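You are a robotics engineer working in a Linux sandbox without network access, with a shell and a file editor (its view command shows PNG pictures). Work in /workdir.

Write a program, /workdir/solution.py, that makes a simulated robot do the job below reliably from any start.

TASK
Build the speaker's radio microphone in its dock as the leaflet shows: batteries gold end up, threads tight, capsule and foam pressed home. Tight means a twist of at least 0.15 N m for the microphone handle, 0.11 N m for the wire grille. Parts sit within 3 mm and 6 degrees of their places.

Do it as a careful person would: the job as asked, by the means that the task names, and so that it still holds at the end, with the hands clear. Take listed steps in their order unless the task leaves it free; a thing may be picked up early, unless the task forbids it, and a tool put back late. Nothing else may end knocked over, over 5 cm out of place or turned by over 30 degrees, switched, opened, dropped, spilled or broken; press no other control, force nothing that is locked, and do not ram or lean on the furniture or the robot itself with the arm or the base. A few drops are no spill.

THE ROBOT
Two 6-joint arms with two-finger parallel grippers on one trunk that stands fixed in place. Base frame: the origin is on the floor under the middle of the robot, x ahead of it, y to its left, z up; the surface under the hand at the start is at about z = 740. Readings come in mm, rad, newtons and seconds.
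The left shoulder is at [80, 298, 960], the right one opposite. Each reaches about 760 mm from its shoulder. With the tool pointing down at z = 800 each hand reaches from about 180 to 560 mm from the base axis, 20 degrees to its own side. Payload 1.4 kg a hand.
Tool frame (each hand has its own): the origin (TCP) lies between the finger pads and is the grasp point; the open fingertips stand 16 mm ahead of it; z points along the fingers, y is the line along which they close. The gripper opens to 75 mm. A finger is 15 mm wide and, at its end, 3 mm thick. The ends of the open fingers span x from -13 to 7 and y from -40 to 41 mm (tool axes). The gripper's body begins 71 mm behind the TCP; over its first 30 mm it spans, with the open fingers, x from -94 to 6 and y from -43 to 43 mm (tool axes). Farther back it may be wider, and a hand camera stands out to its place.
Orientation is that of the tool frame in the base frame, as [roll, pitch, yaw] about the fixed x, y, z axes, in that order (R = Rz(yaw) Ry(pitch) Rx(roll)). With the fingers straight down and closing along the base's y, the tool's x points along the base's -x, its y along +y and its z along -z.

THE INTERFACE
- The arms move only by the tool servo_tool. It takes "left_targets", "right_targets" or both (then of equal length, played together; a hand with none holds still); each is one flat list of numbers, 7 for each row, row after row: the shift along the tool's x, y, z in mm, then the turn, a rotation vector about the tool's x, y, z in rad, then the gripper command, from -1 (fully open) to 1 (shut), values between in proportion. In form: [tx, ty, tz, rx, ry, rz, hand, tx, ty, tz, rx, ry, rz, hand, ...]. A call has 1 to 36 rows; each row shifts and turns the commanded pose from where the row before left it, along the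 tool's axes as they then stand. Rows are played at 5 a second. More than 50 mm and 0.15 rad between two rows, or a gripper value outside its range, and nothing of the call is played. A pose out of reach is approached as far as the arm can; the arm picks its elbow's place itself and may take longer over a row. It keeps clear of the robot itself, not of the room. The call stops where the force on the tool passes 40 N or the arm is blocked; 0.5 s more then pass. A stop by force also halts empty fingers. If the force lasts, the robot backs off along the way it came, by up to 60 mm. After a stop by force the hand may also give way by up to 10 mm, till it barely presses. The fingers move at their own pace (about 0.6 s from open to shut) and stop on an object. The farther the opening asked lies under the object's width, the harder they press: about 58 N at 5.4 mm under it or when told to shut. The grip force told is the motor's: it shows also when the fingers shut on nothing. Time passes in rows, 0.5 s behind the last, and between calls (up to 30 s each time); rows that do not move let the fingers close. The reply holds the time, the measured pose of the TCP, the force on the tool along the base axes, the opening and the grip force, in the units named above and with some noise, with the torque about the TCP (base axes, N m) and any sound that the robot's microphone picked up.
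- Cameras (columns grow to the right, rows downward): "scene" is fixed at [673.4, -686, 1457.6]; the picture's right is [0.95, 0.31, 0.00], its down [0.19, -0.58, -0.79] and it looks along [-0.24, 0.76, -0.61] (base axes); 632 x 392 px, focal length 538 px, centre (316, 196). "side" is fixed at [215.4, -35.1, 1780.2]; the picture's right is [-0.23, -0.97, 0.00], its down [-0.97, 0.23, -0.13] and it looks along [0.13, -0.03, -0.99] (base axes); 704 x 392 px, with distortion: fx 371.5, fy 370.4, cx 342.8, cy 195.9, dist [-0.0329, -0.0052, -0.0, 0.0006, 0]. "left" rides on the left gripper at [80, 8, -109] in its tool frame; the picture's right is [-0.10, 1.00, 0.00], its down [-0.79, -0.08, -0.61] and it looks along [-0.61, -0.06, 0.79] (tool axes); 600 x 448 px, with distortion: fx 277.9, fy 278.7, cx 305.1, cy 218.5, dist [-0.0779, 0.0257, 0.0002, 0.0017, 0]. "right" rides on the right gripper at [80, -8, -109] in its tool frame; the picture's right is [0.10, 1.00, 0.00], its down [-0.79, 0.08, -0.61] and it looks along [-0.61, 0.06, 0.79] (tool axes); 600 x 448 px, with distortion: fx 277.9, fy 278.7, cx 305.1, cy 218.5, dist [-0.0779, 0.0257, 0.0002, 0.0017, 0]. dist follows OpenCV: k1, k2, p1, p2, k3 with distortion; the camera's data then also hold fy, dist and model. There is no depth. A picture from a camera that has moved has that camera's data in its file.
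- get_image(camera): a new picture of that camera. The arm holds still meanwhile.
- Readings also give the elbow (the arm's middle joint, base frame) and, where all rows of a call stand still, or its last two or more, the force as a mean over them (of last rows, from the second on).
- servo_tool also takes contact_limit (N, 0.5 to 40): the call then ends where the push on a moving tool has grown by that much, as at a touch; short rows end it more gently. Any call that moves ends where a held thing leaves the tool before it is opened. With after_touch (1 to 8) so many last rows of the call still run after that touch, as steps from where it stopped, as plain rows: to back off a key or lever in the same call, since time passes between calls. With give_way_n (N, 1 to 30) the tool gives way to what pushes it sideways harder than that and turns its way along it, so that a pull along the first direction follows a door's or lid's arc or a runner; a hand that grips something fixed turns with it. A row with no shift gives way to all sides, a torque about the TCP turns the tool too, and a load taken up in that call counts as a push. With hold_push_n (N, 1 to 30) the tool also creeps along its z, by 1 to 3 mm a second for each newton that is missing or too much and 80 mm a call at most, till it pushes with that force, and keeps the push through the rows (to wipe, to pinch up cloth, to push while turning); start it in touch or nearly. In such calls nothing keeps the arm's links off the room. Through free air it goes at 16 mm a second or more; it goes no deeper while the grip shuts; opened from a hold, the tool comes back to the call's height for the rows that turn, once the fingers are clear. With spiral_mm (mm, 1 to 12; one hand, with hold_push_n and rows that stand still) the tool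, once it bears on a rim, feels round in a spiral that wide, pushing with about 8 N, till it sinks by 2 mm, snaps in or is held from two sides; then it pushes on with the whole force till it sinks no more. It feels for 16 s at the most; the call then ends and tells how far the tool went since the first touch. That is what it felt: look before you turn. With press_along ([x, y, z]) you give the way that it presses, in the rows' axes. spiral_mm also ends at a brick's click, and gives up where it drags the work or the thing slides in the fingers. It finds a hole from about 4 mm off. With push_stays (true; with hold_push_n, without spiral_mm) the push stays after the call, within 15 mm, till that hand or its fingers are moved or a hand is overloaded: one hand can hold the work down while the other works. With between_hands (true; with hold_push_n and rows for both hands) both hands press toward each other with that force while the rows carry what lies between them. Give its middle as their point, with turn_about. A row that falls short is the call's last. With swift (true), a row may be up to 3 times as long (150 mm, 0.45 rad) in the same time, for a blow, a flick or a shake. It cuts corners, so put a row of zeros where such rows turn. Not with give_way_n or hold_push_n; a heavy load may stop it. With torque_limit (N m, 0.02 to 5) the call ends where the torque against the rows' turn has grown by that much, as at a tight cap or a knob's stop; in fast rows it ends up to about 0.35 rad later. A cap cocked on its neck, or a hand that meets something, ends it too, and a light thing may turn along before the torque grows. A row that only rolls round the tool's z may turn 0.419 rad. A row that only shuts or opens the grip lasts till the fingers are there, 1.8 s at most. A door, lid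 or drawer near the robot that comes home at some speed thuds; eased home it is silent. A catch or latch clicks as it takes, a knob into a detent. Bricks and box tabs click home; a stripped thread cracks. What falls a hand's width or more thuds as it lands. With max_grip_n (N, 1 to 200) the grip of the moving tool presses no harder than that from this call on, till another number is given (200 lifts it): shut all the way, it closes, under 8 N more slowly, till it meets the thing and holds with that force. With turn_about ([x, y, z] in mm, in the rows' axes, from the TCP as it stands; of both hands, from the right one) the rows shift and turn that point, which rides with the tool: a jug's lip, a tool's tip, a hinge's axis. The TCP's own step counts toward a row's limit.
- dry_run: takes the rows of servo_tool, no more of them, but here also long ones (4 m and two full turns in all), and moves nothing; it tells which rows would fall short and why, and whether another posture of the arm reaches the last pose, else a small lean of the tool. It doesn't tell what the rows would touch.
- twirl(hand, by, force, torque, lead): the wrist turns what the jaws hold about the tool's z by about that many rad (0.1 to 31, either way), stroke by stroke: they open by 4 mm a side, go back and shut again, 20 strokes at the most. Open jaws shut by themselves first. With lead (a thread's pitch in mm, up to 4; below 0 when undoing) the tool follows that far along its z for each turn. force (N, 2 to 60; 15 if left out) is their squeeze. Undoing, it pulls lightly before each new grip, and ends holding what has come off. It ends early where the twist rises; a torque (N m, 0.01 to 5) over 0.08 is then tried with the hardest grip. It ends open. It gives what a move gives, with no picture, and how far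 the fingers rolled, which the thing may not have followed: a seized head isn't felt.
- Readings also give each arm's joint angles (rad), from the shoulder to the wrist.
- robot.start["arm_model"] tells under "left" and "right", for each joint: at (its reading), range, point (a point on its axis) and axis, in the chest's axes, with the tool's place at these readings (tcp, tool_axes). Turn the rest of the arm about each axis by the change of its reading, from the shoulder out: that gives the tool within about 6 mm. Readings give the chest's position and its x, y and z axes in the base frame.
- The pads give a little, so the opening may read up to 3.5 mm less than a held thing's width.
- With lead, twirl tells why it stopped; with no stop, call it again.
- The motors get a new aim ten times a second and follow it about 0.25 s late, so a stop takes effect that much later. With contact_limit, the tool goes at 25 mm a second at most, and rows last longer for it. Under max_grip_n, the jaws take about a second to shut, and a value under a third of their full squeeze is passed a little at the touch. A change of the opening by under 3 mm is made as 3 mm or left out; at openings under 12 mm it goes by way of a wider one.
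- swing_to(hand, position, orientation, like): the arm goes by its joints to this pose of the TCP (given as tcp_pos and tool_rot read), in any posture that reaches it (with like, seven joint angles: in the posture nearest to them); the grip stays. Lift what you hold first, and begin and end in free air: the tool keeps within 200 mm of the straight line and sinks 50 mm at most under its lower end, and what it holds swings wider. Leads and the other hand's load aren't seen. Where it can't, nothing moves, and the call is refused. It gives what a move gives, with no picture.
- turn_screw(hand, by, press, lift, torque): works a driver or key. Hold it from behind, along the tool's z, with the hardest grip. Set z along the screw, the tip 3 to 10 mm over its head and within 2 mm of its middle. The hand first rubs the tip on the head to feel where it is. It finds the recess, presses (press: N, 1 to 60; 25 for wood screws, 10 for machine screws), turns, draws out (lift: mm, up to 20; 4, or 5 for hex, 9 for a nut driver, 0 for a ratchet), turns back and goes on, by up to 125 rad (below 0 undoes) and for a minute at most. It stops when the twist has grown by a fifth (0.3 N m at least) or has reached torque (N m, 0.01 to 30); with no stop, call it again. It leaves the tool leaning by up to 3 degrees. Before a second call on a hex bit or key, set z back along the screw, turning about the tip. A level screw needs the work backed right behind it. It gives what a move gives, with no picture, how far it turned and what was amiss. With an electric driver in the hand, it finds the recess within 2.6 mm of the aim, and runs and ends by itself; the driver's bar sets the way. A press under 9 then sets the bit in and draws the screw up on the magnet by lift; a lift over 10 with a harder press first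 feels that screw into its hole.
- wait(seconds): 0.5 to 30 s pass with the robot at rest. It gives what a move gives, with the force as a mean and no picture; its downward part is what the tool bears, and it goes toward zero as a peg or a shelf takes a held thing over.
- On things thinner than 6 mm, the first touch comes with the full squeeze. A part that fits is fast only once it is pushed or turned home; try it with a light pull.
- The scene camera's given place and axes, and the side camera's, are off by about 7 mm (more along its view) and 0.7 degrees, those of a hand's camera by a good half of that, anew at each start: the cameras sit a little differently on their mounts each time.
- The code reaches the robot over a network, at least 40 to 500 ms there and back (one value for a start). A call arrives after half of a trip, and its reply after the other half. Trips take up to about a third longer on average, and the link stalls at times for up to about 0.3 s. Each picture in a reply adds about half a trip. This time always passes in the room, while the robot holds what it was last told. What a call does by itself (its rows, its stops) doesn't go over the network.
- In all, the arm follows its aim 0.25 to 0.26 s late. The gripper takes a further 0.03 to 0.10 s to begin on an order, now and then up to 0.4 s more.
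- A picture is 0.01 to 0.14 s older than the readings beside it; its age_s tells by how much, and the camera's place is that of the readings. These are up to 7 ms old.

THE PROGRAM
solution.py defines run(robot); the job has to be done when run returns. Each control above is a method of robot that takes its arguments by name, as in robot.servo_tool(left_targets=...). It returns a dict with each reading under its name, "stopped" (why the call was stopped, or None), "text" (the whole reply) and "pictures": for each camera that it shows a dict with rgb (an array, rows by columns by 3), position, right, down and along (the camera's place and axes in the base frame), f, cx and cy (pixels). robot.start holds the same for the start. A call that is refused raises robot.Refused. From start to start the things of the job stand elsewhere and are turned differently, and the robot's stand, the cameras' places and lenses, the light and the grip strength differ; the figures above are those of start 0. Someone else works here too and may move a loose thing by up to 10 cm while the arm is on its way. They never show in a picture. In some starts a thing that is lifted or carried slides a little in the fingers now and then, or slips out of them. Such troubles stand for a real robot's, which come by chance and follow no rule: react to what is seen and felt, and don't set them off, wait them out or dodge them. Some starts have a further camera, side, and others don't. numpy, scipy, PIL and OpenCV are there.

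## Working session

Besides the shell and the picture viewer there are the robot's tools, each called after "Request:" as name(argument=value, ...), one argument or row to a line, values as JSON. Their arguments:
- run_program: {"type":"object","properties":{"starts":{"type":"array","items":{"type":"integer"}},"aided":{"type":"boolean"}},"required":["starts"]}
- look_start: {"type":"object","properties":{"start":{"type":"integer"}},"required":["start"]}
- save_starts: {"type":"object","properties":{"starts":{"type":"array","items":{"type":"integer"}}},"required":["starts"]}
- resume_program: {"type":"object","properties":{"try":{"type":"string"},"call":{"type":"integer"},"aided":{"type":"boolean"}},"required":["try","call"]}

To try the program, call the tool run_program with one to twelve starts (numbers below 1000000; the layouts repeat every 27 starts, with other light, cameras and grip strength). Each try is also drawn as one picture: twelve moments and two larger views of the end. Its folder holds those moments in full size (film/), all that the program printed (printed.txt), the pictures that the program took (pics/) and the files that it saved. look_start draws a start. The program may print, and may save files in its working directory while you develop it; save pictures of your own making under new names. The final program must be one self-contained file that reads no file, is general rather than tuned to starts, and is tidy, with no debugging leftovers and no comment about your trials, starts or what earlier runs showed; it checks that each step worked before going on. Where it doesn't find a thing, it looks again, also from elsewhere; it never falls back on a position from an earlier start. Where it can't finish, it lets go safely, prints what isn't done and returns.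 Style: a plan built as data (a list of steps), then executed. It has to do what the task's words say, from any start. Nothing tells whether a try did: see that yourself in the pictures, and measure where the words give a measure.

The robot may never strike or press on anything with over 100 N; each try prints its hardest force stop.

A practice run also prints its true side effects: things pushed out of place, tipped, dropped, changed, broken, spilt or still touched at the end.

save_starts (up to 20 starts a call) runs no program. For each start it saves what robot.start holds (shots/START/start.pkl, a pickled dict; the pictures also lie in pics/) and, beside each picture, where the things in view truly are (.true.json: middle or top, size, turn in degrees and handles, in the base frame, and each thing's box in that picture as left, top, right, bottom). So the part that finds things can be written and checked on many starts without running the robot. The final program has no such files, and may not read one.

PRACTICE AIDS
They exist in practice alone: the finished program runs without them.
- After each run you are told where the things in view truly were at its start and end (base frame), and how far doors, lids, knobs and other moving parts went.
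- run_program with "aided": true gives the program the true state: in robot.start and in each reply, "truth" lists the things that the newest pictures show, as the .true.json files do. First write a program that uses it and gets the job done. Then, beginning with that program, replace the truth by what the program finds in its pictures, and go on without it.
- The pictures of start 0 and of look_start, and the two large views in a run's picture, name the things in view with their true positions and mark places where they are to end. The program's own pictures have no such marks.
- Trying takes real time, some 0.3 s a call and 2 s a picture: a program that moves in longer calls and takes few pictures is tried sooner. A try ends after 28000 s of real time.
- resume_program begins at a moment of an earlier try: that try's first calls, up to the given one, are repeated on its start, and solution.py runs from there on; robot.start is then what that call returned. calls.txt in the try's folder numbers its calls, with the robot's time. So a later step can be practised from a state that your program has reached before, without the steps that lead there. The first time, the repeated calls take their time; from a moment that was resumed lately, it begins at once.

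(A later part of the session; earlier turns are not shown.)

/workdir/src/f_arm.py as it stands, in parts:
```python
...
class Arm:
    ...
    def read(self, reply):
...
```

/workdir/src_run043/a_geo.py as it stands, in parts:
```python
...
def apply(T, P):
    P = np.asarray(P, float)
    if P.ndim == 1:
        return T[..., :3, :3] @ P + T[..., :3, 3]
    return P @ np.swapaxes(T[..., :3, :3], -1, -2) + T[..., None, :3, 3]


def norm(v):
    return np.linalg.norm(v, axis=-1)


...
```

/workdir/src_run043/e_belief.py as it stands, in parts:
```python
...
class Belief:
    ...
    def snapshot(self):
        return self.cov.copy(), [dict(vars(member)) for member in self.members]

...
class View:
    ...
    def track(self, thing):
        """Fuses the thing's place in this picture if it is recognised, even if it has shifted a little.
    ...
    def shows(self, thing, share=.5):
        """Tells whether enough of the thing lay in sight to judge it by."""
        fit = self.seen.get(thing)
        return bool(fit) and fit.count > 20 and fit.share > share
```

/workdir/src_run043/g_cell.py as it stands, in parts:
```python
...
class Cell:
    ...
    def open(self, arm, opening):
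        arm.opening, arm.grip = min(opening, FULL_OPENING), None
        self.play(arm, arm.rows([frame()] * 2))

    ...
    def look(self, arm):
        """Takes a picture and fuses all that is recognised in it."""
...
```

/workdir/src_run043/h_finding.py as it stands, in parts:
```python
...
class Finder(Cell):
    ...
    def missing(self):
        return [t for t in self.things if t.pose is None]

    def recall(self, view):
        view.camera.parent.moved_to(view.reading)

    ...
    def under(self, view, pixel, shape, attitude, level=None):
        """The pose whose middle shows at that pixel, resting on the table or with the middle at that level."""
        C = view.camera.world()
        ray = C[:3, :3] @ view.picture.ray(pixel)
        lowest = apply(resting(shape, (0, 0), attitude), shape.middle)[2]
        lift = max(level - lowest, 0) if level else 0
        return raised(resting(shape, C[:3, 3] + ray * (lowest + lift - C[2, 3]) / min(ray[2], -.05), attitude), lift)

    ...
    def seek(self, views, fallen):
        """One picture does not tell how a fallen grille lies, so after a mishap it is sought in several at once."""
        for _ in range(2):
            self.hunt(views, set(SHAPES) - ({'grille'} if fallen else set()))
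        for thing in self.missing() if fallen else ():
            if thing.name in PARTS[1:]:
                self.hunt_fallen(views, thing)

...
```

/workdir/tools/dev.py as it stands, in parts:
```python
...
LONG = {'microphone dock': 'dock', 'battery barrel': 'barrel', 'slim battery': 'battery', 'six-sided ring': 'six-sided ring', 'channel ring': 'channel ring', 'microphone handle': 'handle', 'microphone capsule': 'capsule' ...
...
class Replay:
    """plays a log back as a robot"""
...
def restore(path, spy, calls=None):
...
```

```bash
cd /workdir && cat src/k_mating.py src/l_job.py; cat tools/aided.py tools/dev.py tools/rerun.py; cat /tmp/v6.py; cat tools/det.py
```

```text
# ---------------------------------------------------------------- joining parts

# Heights over a part's seat: where it meets the rim, where the hand leaves it, and where it then lies.
# A `captive` part cannot fall off once it is at the rim, and `overhang` is how far something stands up into it there.
Mate = namedtuple('Mate', 'mouth release rest captive overhang push', defaults=[False, 0, 1.5])
MATES = {
    'barrel': Mate(20.3, 0, 0),
    'battery': Mate(38, 18, 0),
    'handle': Mate(11, 3.5, 3.5, True, 12, 2),
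    'six-sided ring': Mate(26.6, 22.4, 0, True),
    'channel ring': Mate(18.3, 0, 0, True),
    'capsule': Mate(8.6, .6, .6),
    'grille': Mate(8.7, 4, 4, True, 23),
    'foam': Mate(24, 1, 1, True, 14),
}
TAMPING = Mate(29, 0, 0, True, push=2)
ROUND = turn(Z, np.arange(16) * np.pi / 4)[:, :3, 0]


class Builder(Handler):
    def jostle(self):
        """After a touch the dock may have shifted, and the barrel has come back upright in it."""
        for thing in self.stack():
            if thing.name == 'dock':
                thing.loosen(thing.spread([.7, .7, 0, 0, 0, .01]))
            elif thing.name == 'barrel':
                thing.put(thing.parent, thing.seat, [.3, .3, .2, .004, .004, .025])

    def insert(self, arm, mate, seat, held):
        """Lowers a part with a light push, and rocks it round wherever it catches.

        `seat` tells the part's goal in the room and `held` its pose in the hand, as the newest pictures have them.
        A captive part that seems to stay high is left to the next step, for its thread may have caught already.
        """
        def tool(level, lean=np.zeros(3)):
            return raised(seat() @ frame(R=rot(lean)), level) @ inv(held())

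        def height():
            return (arm.world() @ held() - seat())[2, 3]

        def sink(level):
            path = [arm.reach(tool(h)) for h in (level + 2, level, level)]
            self.follow(arm, path, .2, free=False, push=np.outer([0, 0, -push], Z))

        def rock(angle):
            leans = [*angle * ROUND, np.zeros(3)]
            self.follow(arm, [arm.reach(tool(height() - 1, lean)) for lean in leans], .5, free=False, push=push)

        if mate.overhang:
            self.line_up(arm, lambda: tool(mate.mouth + mate.overhang + 6))
        for attempt in range(4):
            self.line_up(arm, lambda: tool(mate.mouth + 5))
            level, stalls, push = mate.mouth - 1, 0, mate.push + .6 * attempt
            sink(level)
            while stalls < 2 and height() > mate.release + 1.5:
                before = height()
                if before > level - 2:
                    rock(.09 if before > mate.mouth - 6 else .025)
                level = max(height() - 7, mate.release)
                if height() > mate.release + 1.5:
                    sink(level)
                stalls = 0 if height() < before - 2 else stalls + 1
            if height() < min(mate.release + 3.5, mate.mouth - 2.2):
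                return
            self.jostle()
        if not mate.captive or height() > mate.mouth + 5:
            raise Setback('the part does not go in')

    def place(self, thing, host, seat):
        """Takes a part to its seat on the host and leaves it there."""
        mate = MATES[thing.name]
        rise = mate.mouth + mate.overhang + 18 - mate.release
        arm = self.fetch(thing, Goal(raised(host.world() @ seat, mate.release), rise))
        if thing.name == 'six-sided ring' and apply(inv(thing.pose), [[-6, 0, 15.2], [6.6, 0, 15.2]])[:, 2].min() < 2.5:
            raise Setback('a fingertip reaches too far into the ring')
        seats = seat @ (SPINS[::12] if thing.name == 'barrel' else SPINS)
        seat = seats[self.carry(arm, raised(host.world() @ seats, mate.release), rise)]
        self.confirm(arm, self.dock)
        self.heard = ''
        self.insert(arm, mate, lambda: host.world() @ seat, lambda: thing.pose)
        self.follow(arm, [arm.q], free=False, push=WEIGHTS.get(thing.name, 0) + .5)
        thing.seat, thing.turned, thing.snapped = seat, 0., 'snap' in self.heard
        thing.put(host, raised(seat, mate.rest), [.3, .3, .6, .008, .008, .1])
        self.jostle()
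        self.let_go(arm, thing, 8 if thing.name == 'battery' else 14)

    def check(self, thing):
        self.confirm(self.active, thing)

    def hover(self, thing, level, opening, rise, shunned=()):
        """Brings a hand over a part on the stack, its fingers parted along none of the `shunned` lines.

        Tells which hand, and its pose on the part with the fingertips at that level.
        """
        T = frame(apply(thing.world(), level * Z)) @ SPINS[:, None] @ turn(Y, PITCHES[:4]) @ DOWN @ TIP
        T = T.reshape(-1, 4, 4)
        cost = 25 * (1 + T[:, 2, 2]) + sum(8 * (T[:, :3, 1] @ line) ** 4 for line in shunned)
        costs = [cost + self.workable(arm, T, rise, opening, self.stack())
                 + .3 * norm(np.nan_to_num(arm.ik(T)) - arm.q) for arm in self.arms]
        a, i = np.unravel_index(np.argmin(costs), np.shape(costs))
        if not np.isfinite(costs[a][i]):
            raise Setback(f'no hand can press on the {thing.name}')
        arm, touch = self.arms[a], inv(thing.world()) @ T[i]
        self.park(self.other(arm))
        arm.opening = opening
        self.travel(arm, arm.reach(raised(T[i], rise)))
        return arm, touch

    def tamp(self, thing, opening):
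        """Sees that a ring has slid down the neck; if it hangs, fingertips stroke it down, on other sides each time."""
        lines = []
        for attempt in range(4):
            if attempt:
                arm, touch = self.hover(thing, thing.shape.height, opening, 48, lines)
                lines.append(arm.world()[:3, 1])
                self.insert(arm, TAMPING, thing.world, lambda: inv(touch))
                self.jostle()
                self.slide(arm, raised(thing.world() @ touch, 48), .45)
            view = self.look(self.active)
            if view.shows(thing, .2) and view.seen[thing].score > .5:
                return
        raise Setback(f'the {thing.name} does not come to its seat')

    def best_stroke(self, thing, opening):
        """The arm and the longest run of tool poses, clockwise, in which a hand can turn a part on the stack."""
        level, count, best = GRIPS[thing.name][0].holds[0].pose[2, 3], 60, (0, None, None)
        upright = frame(thing.world()[:3, 3])
        for arm in self.arms:
            for pitch in PITCHES[:4].tolist() + [-PITCHES[3], .5, -.5]:
                T = upright @ turn(Z, -np.arange(count) * 2 * np.pi / count) @ frame(level * Z) @ turn(Y, pitch) @ DOWN
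                fine = np.isfinite(self.workable(arm, T, 6, opening, self.stack()))
                for first in np.flatnonzero(fine & ~np.roll(fine, 1)):
                    length = np.roll(fine, -first).argmin()
                    worth = length / (1 + 5 * abs(pitch))
                    if worth > best[0] and length > 5:
                        best = worth, arm, np.roll(T, -first, 0)[:length]
        if best[1] is None:
            raise Setback(f'no hand can turn the {thing.name}')
        return best[1:]

    def screw(self, thing, torque):
        """Runs a part down its thread stroke by stroke, then tightens it in small steps till the wrist feels the torque."""
        grip = GRIPS[thing.name][0]._replace(force=58)
        opening = grip.width + 14
        arm, stroke = self.best_stroke(thing, opening)
        rises = headroom(thing.shape, thing.world(), stroke)
        entry = (self.strain(arm, stroke, rises, opening).clip(max=50) + np.arange(len(stroke)) / 100).argmin()
        self.park(self.other(arm))
        arm.opening = opening
        self.travel(arm, arm.reach(raised(stroke[entry], rises[entry])))
        stroke = inv(frame(thing.world()[:3, 3])) @ stroke
        self.confirm(arm, thing)
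        stroke = frame(thing.world()[:3, 3]) @ stroke
        self.come_down(arm, stroke[entry])
        path = np.array([arm.reach(T) for T in stroke])
        for _ in range(60):
            at = norm(path - arm.q).argmin()
            if at:
                self.follow(arm, path[at - 1::-1])
            self.clasp(arm, grip)
            if not arm.holds():
                raise Setback(f'the {thing.name} is not where it should be turned')
            tight = self.stroke(arm, thing, path, torque)
            self.open(arm, opening)
            if tight or thing.turned > 30:
                break
        thing.put(thing.parent, thing.seat, [.3, .3, .5, .006, .006, .1])
        self.jostle()
        self.let_go(arm, thing, 14)
        if not tight:
            thing.seat = None
            raise Setback(f'the thread of the {thing.name} does not take')
        self.confirm(arm, thing)

    def stroke(self, arm, thing, path, torque):
        """One turn of the wrist; the push keeps the dock from turning along. Tells whether the thread is tight."""
        at, slack = 0., 9
        while at < len(path) - 1.6:
            before = at
            if slack > 6:
                self.follow(arm, path[int(at) + 1:], free=False, push=4, torque_limit=.1)
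                at, slack = float(norm(path - arm.q).argmin()), 0
            else:
                at += .55
                self.follow(arm, [path[int(at)] + at % 1 * (path[int(at) + 1] - path[int(at)])], free=False, push=13)
                slack = 0 if arm.twist > .12 else slack + 1
                if arm.twist > torque:
                    self.follow(arm, [arm.q], free=False)
                    return True
            thing.turned += (at - before) * np.pi / 30
        self.follow(arm, [arm.q], free=False)
        return False

    def press(self, thing, opening):
        """Presses a part home with the fingertips, harder and harder till it snaps."""
        arm, touch = self.hover(thing, thing.shape.height - opening / 10, opening, 25)
        self.confirm(arm, thing)
        touch = thing.world() @ touch
        self.slide(arm, raised(touch, 6), .3)
        self.settle(arm, raised(touch, 6), 1.5)
        self.heard = ''
        self.slide(arm, raised(touch, -4), .1, free=False)
        q, level, push = arm.q, arm.world()[2, 3], 0.
        proud = level - touch[2, 3]
        while arm.force[2] < (14 if thing.snapped else 34) and push < 52 and arm.world()[2, 3] > level - 16:
            push += 4 if arm.force[2] < 26 else 2
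            self.follow(arm, [q], .3, free=False, push=push)
            thing.snapped |= 'snap' in self.heard
        pressed = thing.snapped or (arm.force[2] >= 34 and proud < 3)
        self.follow(arm, [q], .5, free=False)
        thing.put(thing.parent, thing.seat, [.3, .3, .5, .006, .006, .1])
        self.jostle()
        self.slide(arm, raised(touch, 30), .45)
        if not pressed:
            raise Setback(f'the {thing.name} did not take the push')
        self.confirm(arm, thing)
# ---------------------------------------------------------------- the job

# Each part goes to its seat on the host; then the named method sees it home, with those settings.
Step = namedtuple('Step', 'part host seat finish settings', defaults=[{}])
PLAN = [
    Step('dock', None, None, 'check'),
    Step('barrel', 'dock', (0, 0, 9.3), 'check'),
    Step('battery', 'barrel', (-7.98, 0, 39), 'check'),
    Step('battery', 'barrel', (7.98, 0, 39), 'check'),
    Step('handle', 'barrel', (0, 0, 65.8), 'screw', {'torque': .35}),
    Step('six-sided ring', 'handle', (0, 0, 78.2), 'tamp', {'opening': 35}),
    Step('channel ring', 'handle', (0, 0, 87), 'tamp', {'opening': 35}),
    Step('capsule', 'handle', (0, 0, 96.6), 'press', {'opening': 4}),
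    Step('grille', 'handle', (0, 0, 96), 'screw', {'torque': .3}),
    Step('foam', 'grille', (0, 0, 13.5), 'press', {'opening': 22}),
]
TRIES_A_STEP = 7


class Job(Builder):
    def do(self, step, thing):
        if any(arm.load for arm in self.arms):
            raise Setback('a hand is still full')
        if not thing.known:
            raise Setback(f'the {thing.name} is not found')
        if step.host is None:
            site = self.site(thing)
            if norm((site - thing.world())[:2, 3]) > 5:
                self.set_down(self.fetch(thing, Goal(site, 40)), [(site, 0)])
        elif thing.seat is None or not thing.stacked:
            self.place(thing, self.things[PARTS.index(step.host)], frame(step.seat))
        getattr(self, step.finish)(thing, **step.settings)
        thing.done = True

    def attempt(self, action, *arguments):
        """Runs an action; tells whether it went through, and prints the trouble if not."""
        try:
            action(*arguments)
            return True
        except Exception as trouble:
            print(f'Setback: {trouble}.')
            return False

    def prepare(self):
        views = self.survey(self.parts)
        if not self.known():
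            raise Setback('nothing is found on the table')
        self.measure_field(views)

    def recover(self, thing):
        """Frees the hands, and looks anew at the part and at where the hand was."""
        arm = self.active
        hand = np.r_[arm.world()[:2, 3], TABLE + 20]
        for blind in (False, True, True, True):
            if self.attempt(self.free_hand, arm, blind):
                places = [thing.middle()] if thing.known else []
                if not places or norm((places[0] - hand)[:2]) > 120:
                    places.append(hand)
                if self.attempt(self.review, places):
                    return
                arm = self.active

    def work(self, plan):
        """Takes the first step that is not done, till all are done or one has failed too often."""
        failures = dict.fromkeys(self.things, 0)
        while undone := [(step, thing) for step, thing in zip(plan, self.things) if not thing.done]:
            step, thing = undone[0]
            if not self.attempt(self.do, step, thing):
                failures[thing] += 1
                if failures[thing] == TRIES_A_STEP:
                    return
                self.recover(thing)

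    def execute(self, plan):
        if any(self.attempt(self.prepare) for _ in range(3)):
            self.work(plan)
        for arm in (self.active, self.other(self.active)):
            for _ in range(3):
                if arm.grip:
                    self.attempt(self.free_hand, arm, True)
            self.attempt(self.park, arm)
        undone = [step.part for step, thing in zip(plan, self.things) if not thing.done]
        print('Not done: ' + ', '.join(undone) + '.' if undone else 'The microphone is built.')


def run(robot):
    Job(robot).execute(PLAN)
exec(open('/workdir/tools/dev.py').read())
import traceback
class Aided(Job):
    def n(s): return len(s.robot.log) - 1 + s.robot.__dict__.get('base', 0)
    def look(s, arm):
        s.view = v = Job.look(s, arm); return v
    def confirm(s, arm, *things):
        s.view = None
        try: return Job.confirm(s, arm, *things)
        finally:
            v = s.view; ts = [t for t in (arm.load, *things) if t]
            print('  [%d] %s w%.1f' % (s.n(), arm.name[0], arm.width), ' '.join('%s:%s' % (t.name[:7], v and v.seen.get(t) and '%.2f/%d/%.1f' % (v.seen[t].score, v.seen[t].count, v.seen[t].share)) for t in ts), end=''); tell(s, s.robot, ts[0]) if ts and ts[0].name in s.robot.T else print()
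    def do(s, step, thing):
        v, s.view = getattr(s, 'view', None), None
        checkpoint(s, s.robot, str(s.n())); print('STEP', step.part)
        Job.do(s, step, thing)
    def pick(s, thing, c):
        print('  pick', thing.name, c.arm.name, 'cost %.1f opening %.0f direct %s' % (c.cost, c.opening, c.direct)); return Job.pick(s, thing, c)
    def insert(s, arm, mate, seat, held):
        n = s.n(); print('  insert', arm.load and arm.load.name, 'tip', apply(inv(held()), [0, 0, 15.2]), 'slant %.0f' % np.degrees(np.arccos(-held()[2, 2])))
        try: Job.insert(s, arm, mate, seat, held)
        finally: print('  inserted after %s%d calls at' % ('' if arm.load else 'T', s.n() - n), (arm.world() @ held() - seat())[:3, 3])
    def screw(s, t, torque):
        try: Job.screw(s, t, torque)
        finally: print('  screwed', t.name, 'turned %.1f' % t.turned)
    def stroke(s, arm, t, path, torque):
        r = Job.stroke(s, arm, t, path, torque); print('   stroke', len(path), 'turned %.1f' % t.turned, r, 'max twist %.2f' % max(x[2].get(arm.name + '_ft_torque', [0] * 3)[2] for x in s.robot.log[-3:])); return r
    def press(s, t, opening):
        n = len(s.robot.log)
        try: Job.press(s, t, opening)
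        finally: print('  pressed', t.name, 'heard', s.heard, 'max force %.0f' % max(x[2].get(s.active.name + '_force', [0] * 3)[2] for x in s.robot.log[n - 1:]))
    def survey(s, *a, **k):
        v = Job.survey(s, *a, **k); print('  [%d] survey: %d views, missing %s' % (s.n(), len(v), [t.name for t in s.missing()])); return v
    def attempt(s, action, *a):
        def spied(*a):
            try: action(*a)
            except Setback: raise
            except Exception: print('Traceback ' + traceback.format_exc()[-900:]); raise
        return Job.attempt(s, spied, *a)
    def review(s, place):
        print('  [%d] review at' % s.n(), place); Job.review(s, place)
mic.Aided = Aided; Aided.__module__ = 'mic'
class Tee:
    def __init__(s): s.f = open('out.txt', 'w', buffering=1); s.o = sys.stdout
    def write(s, t):
        s.f.write(t)
        if t.startswith(('Setback', 'While', 'Not done', 'The mic', 'Traceback')): s.o.write(t + '\n')
    def flush(s): pass
def run(robot):
    sys.stdout = Tee()
    spy = Spy(robot); c = Aided(spy); t0 = time.process_time()
    try: c.execute(PLAN)
    except Exception: print('Traceback ' + traceback.format_exc()[-900:])
    finally: spy.save(); print('calls', len(spy.log), 'cpu %.0f' % (time.process_time() - t0))
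# development harness: loads src/*.py into one namespace, adds logging and truth helpers
import glob, pickle, time, sys, os
import types
if 'mic' not in sys.modules:
    sys.modules['mic'] = types.ModuleType('mic')
    for _f in sorted(glob.glob('/workdir/%s/*.py' % os.environ.get('SRC', 'src'))): exec(compile(open(_f).read(), _f, 'exec'), sys.modules['mic'].__dict__)
from mic import *
import mic
np.set_printoptions(precision=1, suppress=True, linewidth=170)
LONG = {'microphone dock': 'dock', 'battery barrel': 'barrel', 'slim battery': 'battery', 'six-sided ring': 'six-sided ring', 'channel ring': 'channel ring', 'microphone handle': 'handle', 'microphone capsule': 'capsule', 'wire grille': 'grille', 'foam windscreen': 'foam', 'cell holder': 'cell holder', 'capsule holder': 'capsule holder'}
def tpose(t):
    n = LONG[t['name']]; S = SHAPES[n]; yaw = np.radians(t['yaw'])
    if t['tilt'] < 45: return frame([*t['centre'][:2], t['foot_top_z'][0]]) @ turn(Z, yaw)
    c = np.array(t['centre'], float); c[2] = 740 + S.radius
    return frame(c) @ turn(Z, yaw + np.pi) @ turn(Y, np.pi / 2) @ frame(-S.middle)
class Spy:
    """wraps the robot; logs every call and reply"""
    def __init__(s, robot):
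        s.robot, s.start, s.Refused, s.log, s.T = robot, robot.start, robot.Refused, [('start', {}, robot.start)], {}
        s.note(robot.start)
    def note(s, r):
        t = r.get('truth') or []
        for n in set(x['name'] for x in t):
            if n in LONG: s.T[LONG[n]] = [x for x in t if x['name'] == n]
    def __getattr__(s, name):
        def f(**k):
            r = getattr(s.robot, name)(**k); s.log.append((name, k, r)); s.note(r)
            if r.get('stopped'): print('   [%d] stopped: %s' % (len(s.log) - 1, r['stopped']))
            return r
        return f
    def save(s): pickle.dump(s.log, open('log.pkl', 'wb'))
    def extra(s):
        return ' | '.join(l for l in s.log[-1][2]['text'].split('\n') if not l.startswith(('stops so', 'left_', 'right_', 'chest', 'time', 'left joints', 'right joints')))
class Replay:
    """plays a log back as a robot"""
    class Refused(Exception): pass
    def __init__(s, path): s.log = pickle.load(open(path, 'rb')); s.start = s.log[0][2]; s.i = 0
    def __getattr__(s, name):
        def f(**k):
            s.i += 1; assert s.log[s.i][0] == name, (s.i, name, s.log[s.i][0]); return s.log[s.i][2]
        return f
def seed(cell, truth, spread=8):
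    for t in truth or []:
        if t['name'] in LONG:
            same = [x for x in cell.things if x.name == LONG[t['name']]]; T = tpose(t)
            if any(x.pose is not None and (len(same) == 1 or norm(x.world()[:3, 3] - T[:3, 3]) < 35) for x in same): continue
            for x in same:
                if x.pose is None: x.lay(T, spread, .05); break
def draw(view, s=2, g=.7):
    pic = view.picture; im = cv2.resize((255 * (pic.rgb / 255.) ** g).astype(np.uint8), None, fx=s, fy=s, interpolation=cv2.INTER_CUBIC)
    for t in view.bodies:
        if not t.known or t.name == 'palm': continue
        o = view.outline(*view.setting(t), 3.5)
        if o:
            for u in o.pixels: cv2.circle(im, tuple(np.round((u + .5) * s - .5).astype(int)), 1, (255, 0, 255), -1)
    return im
def save(im, path): cv2.imwrite(path, im[..., ::-1])
def sheet(ims, cols, path):
    h = max(i.shape[0] for i in ims); w = max(i.shape[1] for i in ims); S = np.zeros(((len(ims) + cols - 1) // cols * h, cols * w, 3), np.uint8)
    for n, i in enumerate(ims): S[n // cols * h:n // cols * h + i.shape[0], n % cols * w:n % cols * w + i.shape[1]] = i
    save(S, path)
def replay_views(path, seeding=True):
    """feeds a log's readings and pictures through the estimator (no grasps)"""
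    R = Replay(path); c = Cell(R); seed(c, R.start.get('truth'))
    for i, (name, k, r) in enumerate(R.log[1:], 1):
        if name == 'get_image':
            if k['camera'] not in ('left', 'right'): continue
            R.i = i - 1; v = c.look(c.arms[k['camera'] == 'right']); yield c, v, r; seed(c, r.get('truth'))
        elif 'left_tcp_pos' in r:
            for a in c.arms: a.read(r)

def checkpoint(c, spy, tag):
    r, c.robot, rep, c.reply = c.robot, None, c.reply, None; c.calls = len(spy.log) - 1 + spy.__dict__.get('base', 0)
    pickle.dump(c, open(f'cp_{tag}.pkl', 'wb')); c.robot, c.reply = r, rep
    print(f'== checkpoint {tag} at call {c.calls}')
def restore(path, spy, calls=None):
    c = pickle.load(open(path, 'rb')); c.robot = spy; spy.base = calls or c.calls; c.reply = spy.start
    for t in c.things: t.shape = SHAPES[t.name]; t.__dict__.setdefault('snapped', False); t.__dict__.setdefault('sighted', False); t.__dict__.setdefault('stops', [])
    c.dock, c.parts = c.things[0], c.things[:10]
    for a in c.arms:
        a.__dict__.setdefault('adrift', False); a.__dict__.setdefault('woods', [])
        if isinstance(spy, Spy) and a.name + '_force' in spy.start and np.abs(np.array(spy.start[a.name + '_joint angles'])[JOINTS] - a.reading).max() > .05: print('Traceback RESUME DIVERGED', a.name)
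        for k, f in a.fingers.items(): f.shape = FINGERS[k]
    return c
def part(c, n, i=0): return [t for t in c.things if t.name == n][i]
def tell(c, spy, *things):
    for t in things:
        if t.name not in spy.T: continue
        W = t.world(); x = min(spy.T[t.name], key=lambda x: norm(x['centre'] - t.middle()))
        print(' est %s t%.1f y%.0f | %s t%s y%s z%s' % (t.middle(), np.degrees(np.arccos(min(1, W[2, 2]))), np.degrees(np.arctan2(W[1, 0], W[0, 0])), x['centre'], x['tilt'], x['yaw'], x['foot_top_z']))
def scores(v): return ' '.join('%s %.2f' % (t.name[:7], f.score) for t, f in v.seen.items() if f)

def tr(spy, *names): return ' '.join('%s %s z%s t%s y%.0f' % (n[:4], x['centre'][:2], x['foot_top_z'][0], x['tilt'], x['yaw']) for n in names for x in spy.T.get(n, []))
# replays a logged aided run through the current code from a checkpoint, up to a call; gives the views
exec(open('/workdir/tools/aided.py').read())
class Stop(BaseException): pass
class Again:
    class Refused(Exception): pass
    def __init__(s, log, i, end, base=0): s.full, s.i, s.end, s.T, s.start = log, i, end, {}, log[i][2]; s.log = log[:i + 1]; s.base = base
    note = Spy.note
    def __getattr__(s, name):
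        if name.startswith('_'): raise AttributeError
        def f(**k):
            if s.i >= s.end: raise Stop
            s.i += 1
            if s.full[s.i][0] != name: print('DIVERGED at', s.i, name, s.full[s.i][0]); raise Stop
            s.log.append(s.full[s.i]); s.note(s.full[s.i][2]); return s.full[s.i][2]
        return f
def rerun(run, end, quiet=True):
    log = pickle.load(open(f'/workdir/runs/{run}/log.pkl', 'rb'))
    cps = sorted(int(f.split('cp_')[1][:-4]) for f in glob.glob(f'/workdir/runs/{run}/cp_*.pkl'))
    base = cps[0] if len(log) <= cps[-1] else 0
    cp = max(c for c in cps if c < end); R = Again(log, cp - base, end - base, base)
    c = restore(f'/workdir/runs/{run}/cp_{cp}.pkl', R); R.base = base; c.views = []
    c.reply = next(r for _, _, r in log[cp - base::-1] if 'left_force' in r)
    look = c.look
    def spy(arm):
        v = look(arm); v.call = c.n(); v.image = draw(v); c.views.append(v); return v
    c.look = spy
    globals()['checkpoint'] = lambda *a: 0
    out = sys.stdout
    if quiet: sys.stdout = open('/tmp/rerun.txt', 'w')
    try: c.work(PLAN)
    except Stop: pass
    finally: sys.stdout = out
    return c
def zoom(v, thing=None, half=110):
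    im = v.image
    if thing is None: return im
    u = np.clip((v.picture.pixel(apply(v.placed(thing), thing.shape.middle)) * 2).astype(int), half, np.array(im.shape[1::-1]) - half)
    return cv2.resize(im[u[1] - half:u[1] + half, u[0] - half:u[0] + half], (440, 440), interpolation=cv2.INTER_CUBIC)
PAL = np.array([(0, 0, 0), (120, 100, 70), (200, 200, 220), (255, 255, 0), (0, 200, 0), (150, 50, 0)], np.uint8)
def zoomc(v, thing, half=110):
    im, v.image = v.image, cv2.resize(PAL[v.picture.classes], None, fx=2, fy=2, interpolation=cv2.INTER_NEAREST); z = zoom(v, thing, half); v.image = im; return z
_checkpoint = checkpoint
def resume(robot, run, call):
    """the cell as it was after that call, now on the live robot"""
    c = rerun(run, call); sys.stdout = Tee(); spy = Spy(robot); spy.base = call; spy.T.update(c.robot.T); c.robot = spy
    del c.look, c.views; globals()['checkpoint'] = _checkpoint
    return c, spy
def guarded(f):
    def run(robot):
        try: f(robot)
        except Exception: print('Traceback ' + traceback.format_exc()[-1200:])
    return run
def go_on(run, call, fix=None):
    """run(robot) that continues the job from a checkpoint"""
    def f(robot):
        sys.stdout = Tee(); spy = Spy(robot); c = restore(f'/workdir/runs/{run}/cp_{call}.pkl', spy)
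        if fix: fix(c)
        try: c.work(PLAN)
        finally: spy.save(); print('calls', len(spy.log))
    return guarded(f)
exec(open('/workdir/tools/rerun.py').read())
PAL = np.array([(0, 0, 0), (120, 100, 70), (200, 200, 220), (255, 255, 0), (0, 200, 0), (150, 50, 0),(0,0,0)], np.uint8)
log = pickle.load(open('/workdir/runs/043_start31/log.pkl', 'rb')); R = Again(log, 0, 27); c = Job(R)
vet = Finder.vet
def spy(s, thing, sg, views, *a):
    vet(s, thing, sg, views, *a); print('vet', thing.name, '%.2f' % sg.score, views.index(sg.view), sg.pixel, thing.known and thing.middle(), [round(v.seen[thing].score, 2) for v in views if v.shows(thing)])
Finder.vet = spy
views = c.survey(c.parts); ims = []
for i in (0, 1, 2, 5):
    c.recall(views[i]); ims.append(draw(views[i], 1.4))
sheet(ims, 2, 'view/a.png')
# offline detection on the survey part of logs
exec(open('/workdir/tools/dev.py').read())
def survey_views(path):
    R=Replay(path+'/log.pkl'); c=Finder(R); views=[]; truth=[]
    for i,(n,k,r) in enumerate(R.log[1:],1):
        truth+=r.get('truth') or []
        if n=='get_image':
            R.i=i-1; a=c.arms[k['camera']=='right']
            if i+1<len(R.log) and R.log[i+1][0]=='wait': continue
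            a.has_crept=lambda d:False; views.append(c.look(a))
            if len(views)==12: break
        else:
            c.reply=r
            for a in c.arms: a.read(r)
    return c,views,truth
if __name__=='__main__':
  for path in sys.argv[1:]:
    c,views,truth=survey_views(path); t0=time.process_time(); log=[]
    vet=c.vet
    def spy(thing,s,views):
        vet(thing,s,views); log.append('%s%.2f%s'%(thing.name[:3] if 'hold' not in thing.name else 'H'+thing.name[:2],s.score,'' if thing.pose is not None else '!'))
    c.vet=spy
    c.hunt(views); log.append('|'); c.hunt(views); c.measure_field(views); bad=[]; errs=[]
    for t in c.things:
        if t.pose is None: bad.append(t.name+' missing'); continue
        T=min((tpose(x) for x in truth if LONG.get(x['name'])==t.name),key=lambda T:norm(apply(T,t.shape.middle)-t.middle()))
        e=t.middle()-apply(T,t.shape.middle); errs.append(e); D=inv(T)@t.world(); tilt=np.degrees(np.arccos(min(D[2,2],1))); f=t.shape.folds
        yaw=f and (np.degrees(np.arctan2(D[1,0],D[0,0]))+180/f)%(360/f)-180/f
        if norm(e-np.median(errs,0))>4 or tilt>4 or abs(yaw)>4: bad.append('%s %s t%.0f y%.0f'%(t.name,e,tilt,yaw))
    h=c.things[-2].pose[:2,3] if c.things[-2].pose is not None else 0
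    print(path[5:],'%.0fs'%(time.process_time()-t0),' '.join(log),'off',np.median(errs,0)[:2],'field',(c.low-h).round(),(c.high-h).round(),bad or '',flush=True)
```

```bash
cd /workdir && ls runs | tr '\n' ' '; du -sh runs
```

```text
003_start0 004_start0 005_start0 006_start12 006_start22 006_start5 007_start16 008_start16 009_start16 010_start16 011_start0 012_start16 013_start16 014_start16 015_start16 016_start16 017_start16 018_start16 019_start16 020_start16 021_start16 022_start16 023_start16 024_start16 025_start0 025_start1 025_start3 025_start4 026_start0 027_start1 027_start3 028_start1 029_start1 030_start1 031_start1 032_start1 033_start1 033_start2 033_start3 033_start6 034_start3 035_start1 035_start2 035_start3 035_start7 036_start8 036_start9 037_start10 037_start11 037_start13 037_start14 037_start15 037_start17 038_start18 038_start19 039_start18 039_start19 040_start20 040_start21 041_start23 041_start24 042_start25 042_start26 043_start25 043_start27 043_start31 043_start32 043_start35 043_start36 044_start27 7.7G	runs
```

```bash
cd /workdir && time python3 /tmp/v6.py
```

```text
vet grille 0.92 11 [336.4 287.5] [ 536.  -164.1  766. ] [np.float64(0.57), np.float64(0.62), np.float64(0.64), np.float64(0.7), np.float64(0.75), np.float64(0.88), np.float64(0.83), np.float64(0.85), np.float64(0.91), np.float64(0.95)]
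vet capsule 0.89 8 [437.   45.6] [379.  -53.9 751.3] [np.float64(0.49), np.float64(0.62), np.float64(0.42), np.float64(0.28), np.float64(0.52), np.float64(0.54), np.float64(0.46), np.float64(0.46), np.float64(0.52)]
vet foam 0.86 10 [363.9  86.5] [205.9  -9.1 764. ] [np.float64(0.65), np.float64(0.73), np.float64(0.62), np.float64(0.86), np.float64(0.84)]
vet battery 0.84 10 [306.5 166.1] [300.6  33.9 765. ] [np.float64(0.47), np.float64(0.53), np.float64(0.32), np.float64(0.47), np.float64(0.49), np.float64(0.51), np.float64(0.5), np.float64(0.56)]
vet six-sided ring 0.84 10 [351.1 186. ] [271.   97.6 744.1] [np.float64(0.76), np.float64(0.69), np.float64(0.67), np.float64(0.82), np.float64(0.82)]
vet channel ring 0.83 5 [306.9  42.1] [202.5 181.  743.8] [np.float64(0.59), np.float64(0.82), np.float64(0.81)]
vet dock 0.77 6 [558.6 213.6] [431.3 117.9 754.8] [np.float64(0.64), np.float64(0.6), np.float64(0.66), np.float64(0.63), np.float64(0.75), np.float64(0.76), np.float64(0.75), np.float64(0.72), np.float64(0.71), np.float64(0.71)]
vet barrel 0.77 10 [349.5 294.7] [358.4 259.5 778.4] [np.float64(0.16), np.float64(0.31), np.float64(0.44), np.float64(0.38), np.float64(0.51)]
vet capsule holder 0.74 2 [41.4 88.7] [287.9 -61.  747.8] [np.float64(0.74), np.float64(0.55), np.float64(0.66), np.float64(0.7), np.float64(0.71), np.float64(0.68)]
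vet handle 0.74 8 [465.9 199.8] [470.4 294.8 759.1] [np.float64(0.41), np.float64(0.36), np.float64(0.41), np.float64(0.48), np.float64(0.41), np.float64(0.48)]
vet battery 0.64 5 [458.5  99.2] False [np.float64(0.09), np.float64(0.44)]
vet battery 0.52 9 [580.8 217.4] [529.  610.  746.7] [np.float64(0.12), np.float64(0.13), np.float64(0.55), np.float64(0.42)]
vet cell holder 0.42 8 [489.8 238. ] False [np.float64(0.23), np.float64(0.24), np.float64(0.32)]
vet cell holder 0.45 10 [380.9 253.1] False [np.float64(0.45), np.float64(0.49), np.float64(0.71)]
real	0m39.372s
user	0m39.089s
sys	0m0.501s
```

```bash
cd /workdir && cp -r src src_ctx8 && cat > tools/det.py <<'E'
# offline detection on the first sweep of logs: tools/det.py RUN...
exec(open('/workdir/tools/dev.py').read())
def survey_views(path):
    R=Replay(path+'/log.pkl'); R.log=R.log[:40]; c=Job(R); views=[]; truth=[]
    for i,(n,k,r) in enumerate(R.log[1:],1):
        truth+=r.get('truth') or []
        if n=='get_image':
            R.i=i-1; a=c.arms[k['camera']=='right']
            if i+1<len(R.log) and R.log[i+1][0]=='wait': continue
            a.has_crept=lambda d:False; views.append(c.look(a))
            if len(views)==12: break
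        else:
            c.reply=r
            for a in c.arms: a.read(r)
    return c,views,truth
if __name__=='__main__':
  for path in sys.argv[1:]:
    c,views,truth=survey_views('runs/'+path); t0=time.process_time(); log=[]
    if not truth: continue
    vet=c.vet
    def spy(thing,s,views,*a):
        c.recall(s.view); p=apply(c.under(s.view,s.pixel,thing.shape,s.attitude),thing.shape.middle)
        d=min(norm((np.array(x['centre'])-p)[:2]) for x in truth if LONG.get(x['name'])==thing.name)
        vet(thing,s,views,*a); sc=[]
        if thing.known:
            snap=c.belief.snapshot()
            for v in views:
                c.recall(v); v.track(thing)
                if v.shows(thing): sc.append(v.seen[thing].score)
            c.belief.restore(snap)
        nm=thing.name[:3] if 'hold' not in thing.name else 'H'+thing.name[:2]
        if not thing.known or d>45 or np.mean(sc)<.66 or len(sc)<3: log.append('%s%s%.2f%s'%('PH:' if d>45 else '',nm,s.score,'(%.2f/%d)'%(np.mean(sc),len(sc)) if thing.known else '!'))
    c.vet=spy
    c.seek(views,False)
    print(path,'%.0fs'%(time.process_time()-t0),' '.join(log),'MISSING',[t.name for t in c.missing()],flush=True)
E
ls runs | grep -E '^0(33|35|36|37|38|40|41|43)_' > /tmp/list; (head -14 /tmp/list | xargs python3 tools/det.py > /tmp/d1.txt 2>&1 &) ; tail -n +15 /tmp/list | xargs python3 tools/det.py > /tmp/d2.txt 2>&1; sleep 20; cat /tmp/d1.txt /tmp/d2.txt
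```

```text
Still running in the background as job /tmp/bash_jobs.1000/ec1fe5f7bf59 (pid 9053).
```

```bash
cat /tmp/d1.txt /tmp/d2.txt
```

```text
033_start1 44s  MISSING []
033_start2 55s  MISSING []
033_start3 45s gri0.80(0.63/8) han0.72(0.66/8) MISSING []
033_start6 54s bat0.84! MISSING []
035_start1 47s  MISSING []
035_start2 55s  MISSING []
035_start3 47s gri0.77(0.64/8) han0.74(0.65/8) MISSING []
035_start7 46s gri0.92(0.80/2) Hce0.69(0.63/8) MISSING []
036_start8 49s  MISSING []
036_start9 44s Hce0.62(0.60/7) MISSING []
037_start10 49s Hce0.73! PH:cap0.69! PH:cap0.67! PH:cap0.64! cap0.63(0.58/6) MISSING []
037_start11 47s bar0.73(0.63/6) Hce0.71(0.65/5) PH:bat0.61! PH:bat0.55! MISSING ['battery', 'battery']
037_start13 46s  MISSING []
037_start14 46s Hce0.83(0.65/4) bar0.74(0.70/2) han0.58! PH:han0.49! han0.44! PH:han0.44! PH:han0.43! PH:han0.43! han0.59! PH:han0.54! han0.49! PH:han0.44! PH:han0.43! PH:han0.43! MISSING ['handle']
037_start15 47s Hce0.73(0.65/5) MISSING []
037_start17 47s bat0.86(0.65/4) han0.60(0.57/6) Hce0.43! Hce0.42(0.50/6) MISSING []
038_start18 45s bat0.76(0.63/4) Hca0.75! Hca0.71! cap0.71(0.64/5) gri0.69(0.54/5) Hca0.63(0.62/5) Hce0.58(0.60/6) han0.53(0.51/3) MISSING []
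038_start19 52s Hce0.73(0.62/7) PH:gri0.60! PH:gri0.58! PH:gri0.55! PH:gri0.53! PH:gri0.52! PH:gri0.50! PH:gri0.59! PH:gri0.51! PH:gri0.51! PH:gri0.50! PH:gri0.48! PH:gri0.43! MISSING ['grille']
040_start20 46s bar0.75(0.65/2) bat0.69(0.63/5) six0.68(0.65/5) Hce0.57(0.60/5) MISSING []
040_start21 53s  MISSING []
041_start23 32s bat0.87(0.65/4) PH:gri0.80! bat0.78(0.78/2) bar0.73(0.72/2) MISSING []
041_start24 45s bat0.93(0.57/9) PH:gri0.76! cap0.74(0.65/3) doc0.68(0.66/6) MISSING []
043_start25 53s han0.81(0.66/9) MISSING []
043_start27 54s gri0.74(0.48/7) doc0.68(0.63/10) PH:han0.61! Hce0.56(0.58/8) PH:han0.53! han0.50! PH:han0.50! PH:han0.45! PH:han0.44! han0.77(0.59/5) MISSING []
043_start31 40s bat0.64! PH:bat0.52(0.36/3) PH:Hce0.42! Hce0.45! MISSING ['cell holder']
043_start32 47s  MISSING []
043_start35 47s Hce0.58(0.62/5) MISSING []
043_start36 44s Hce0.76(0.63/6) MISSING []
```

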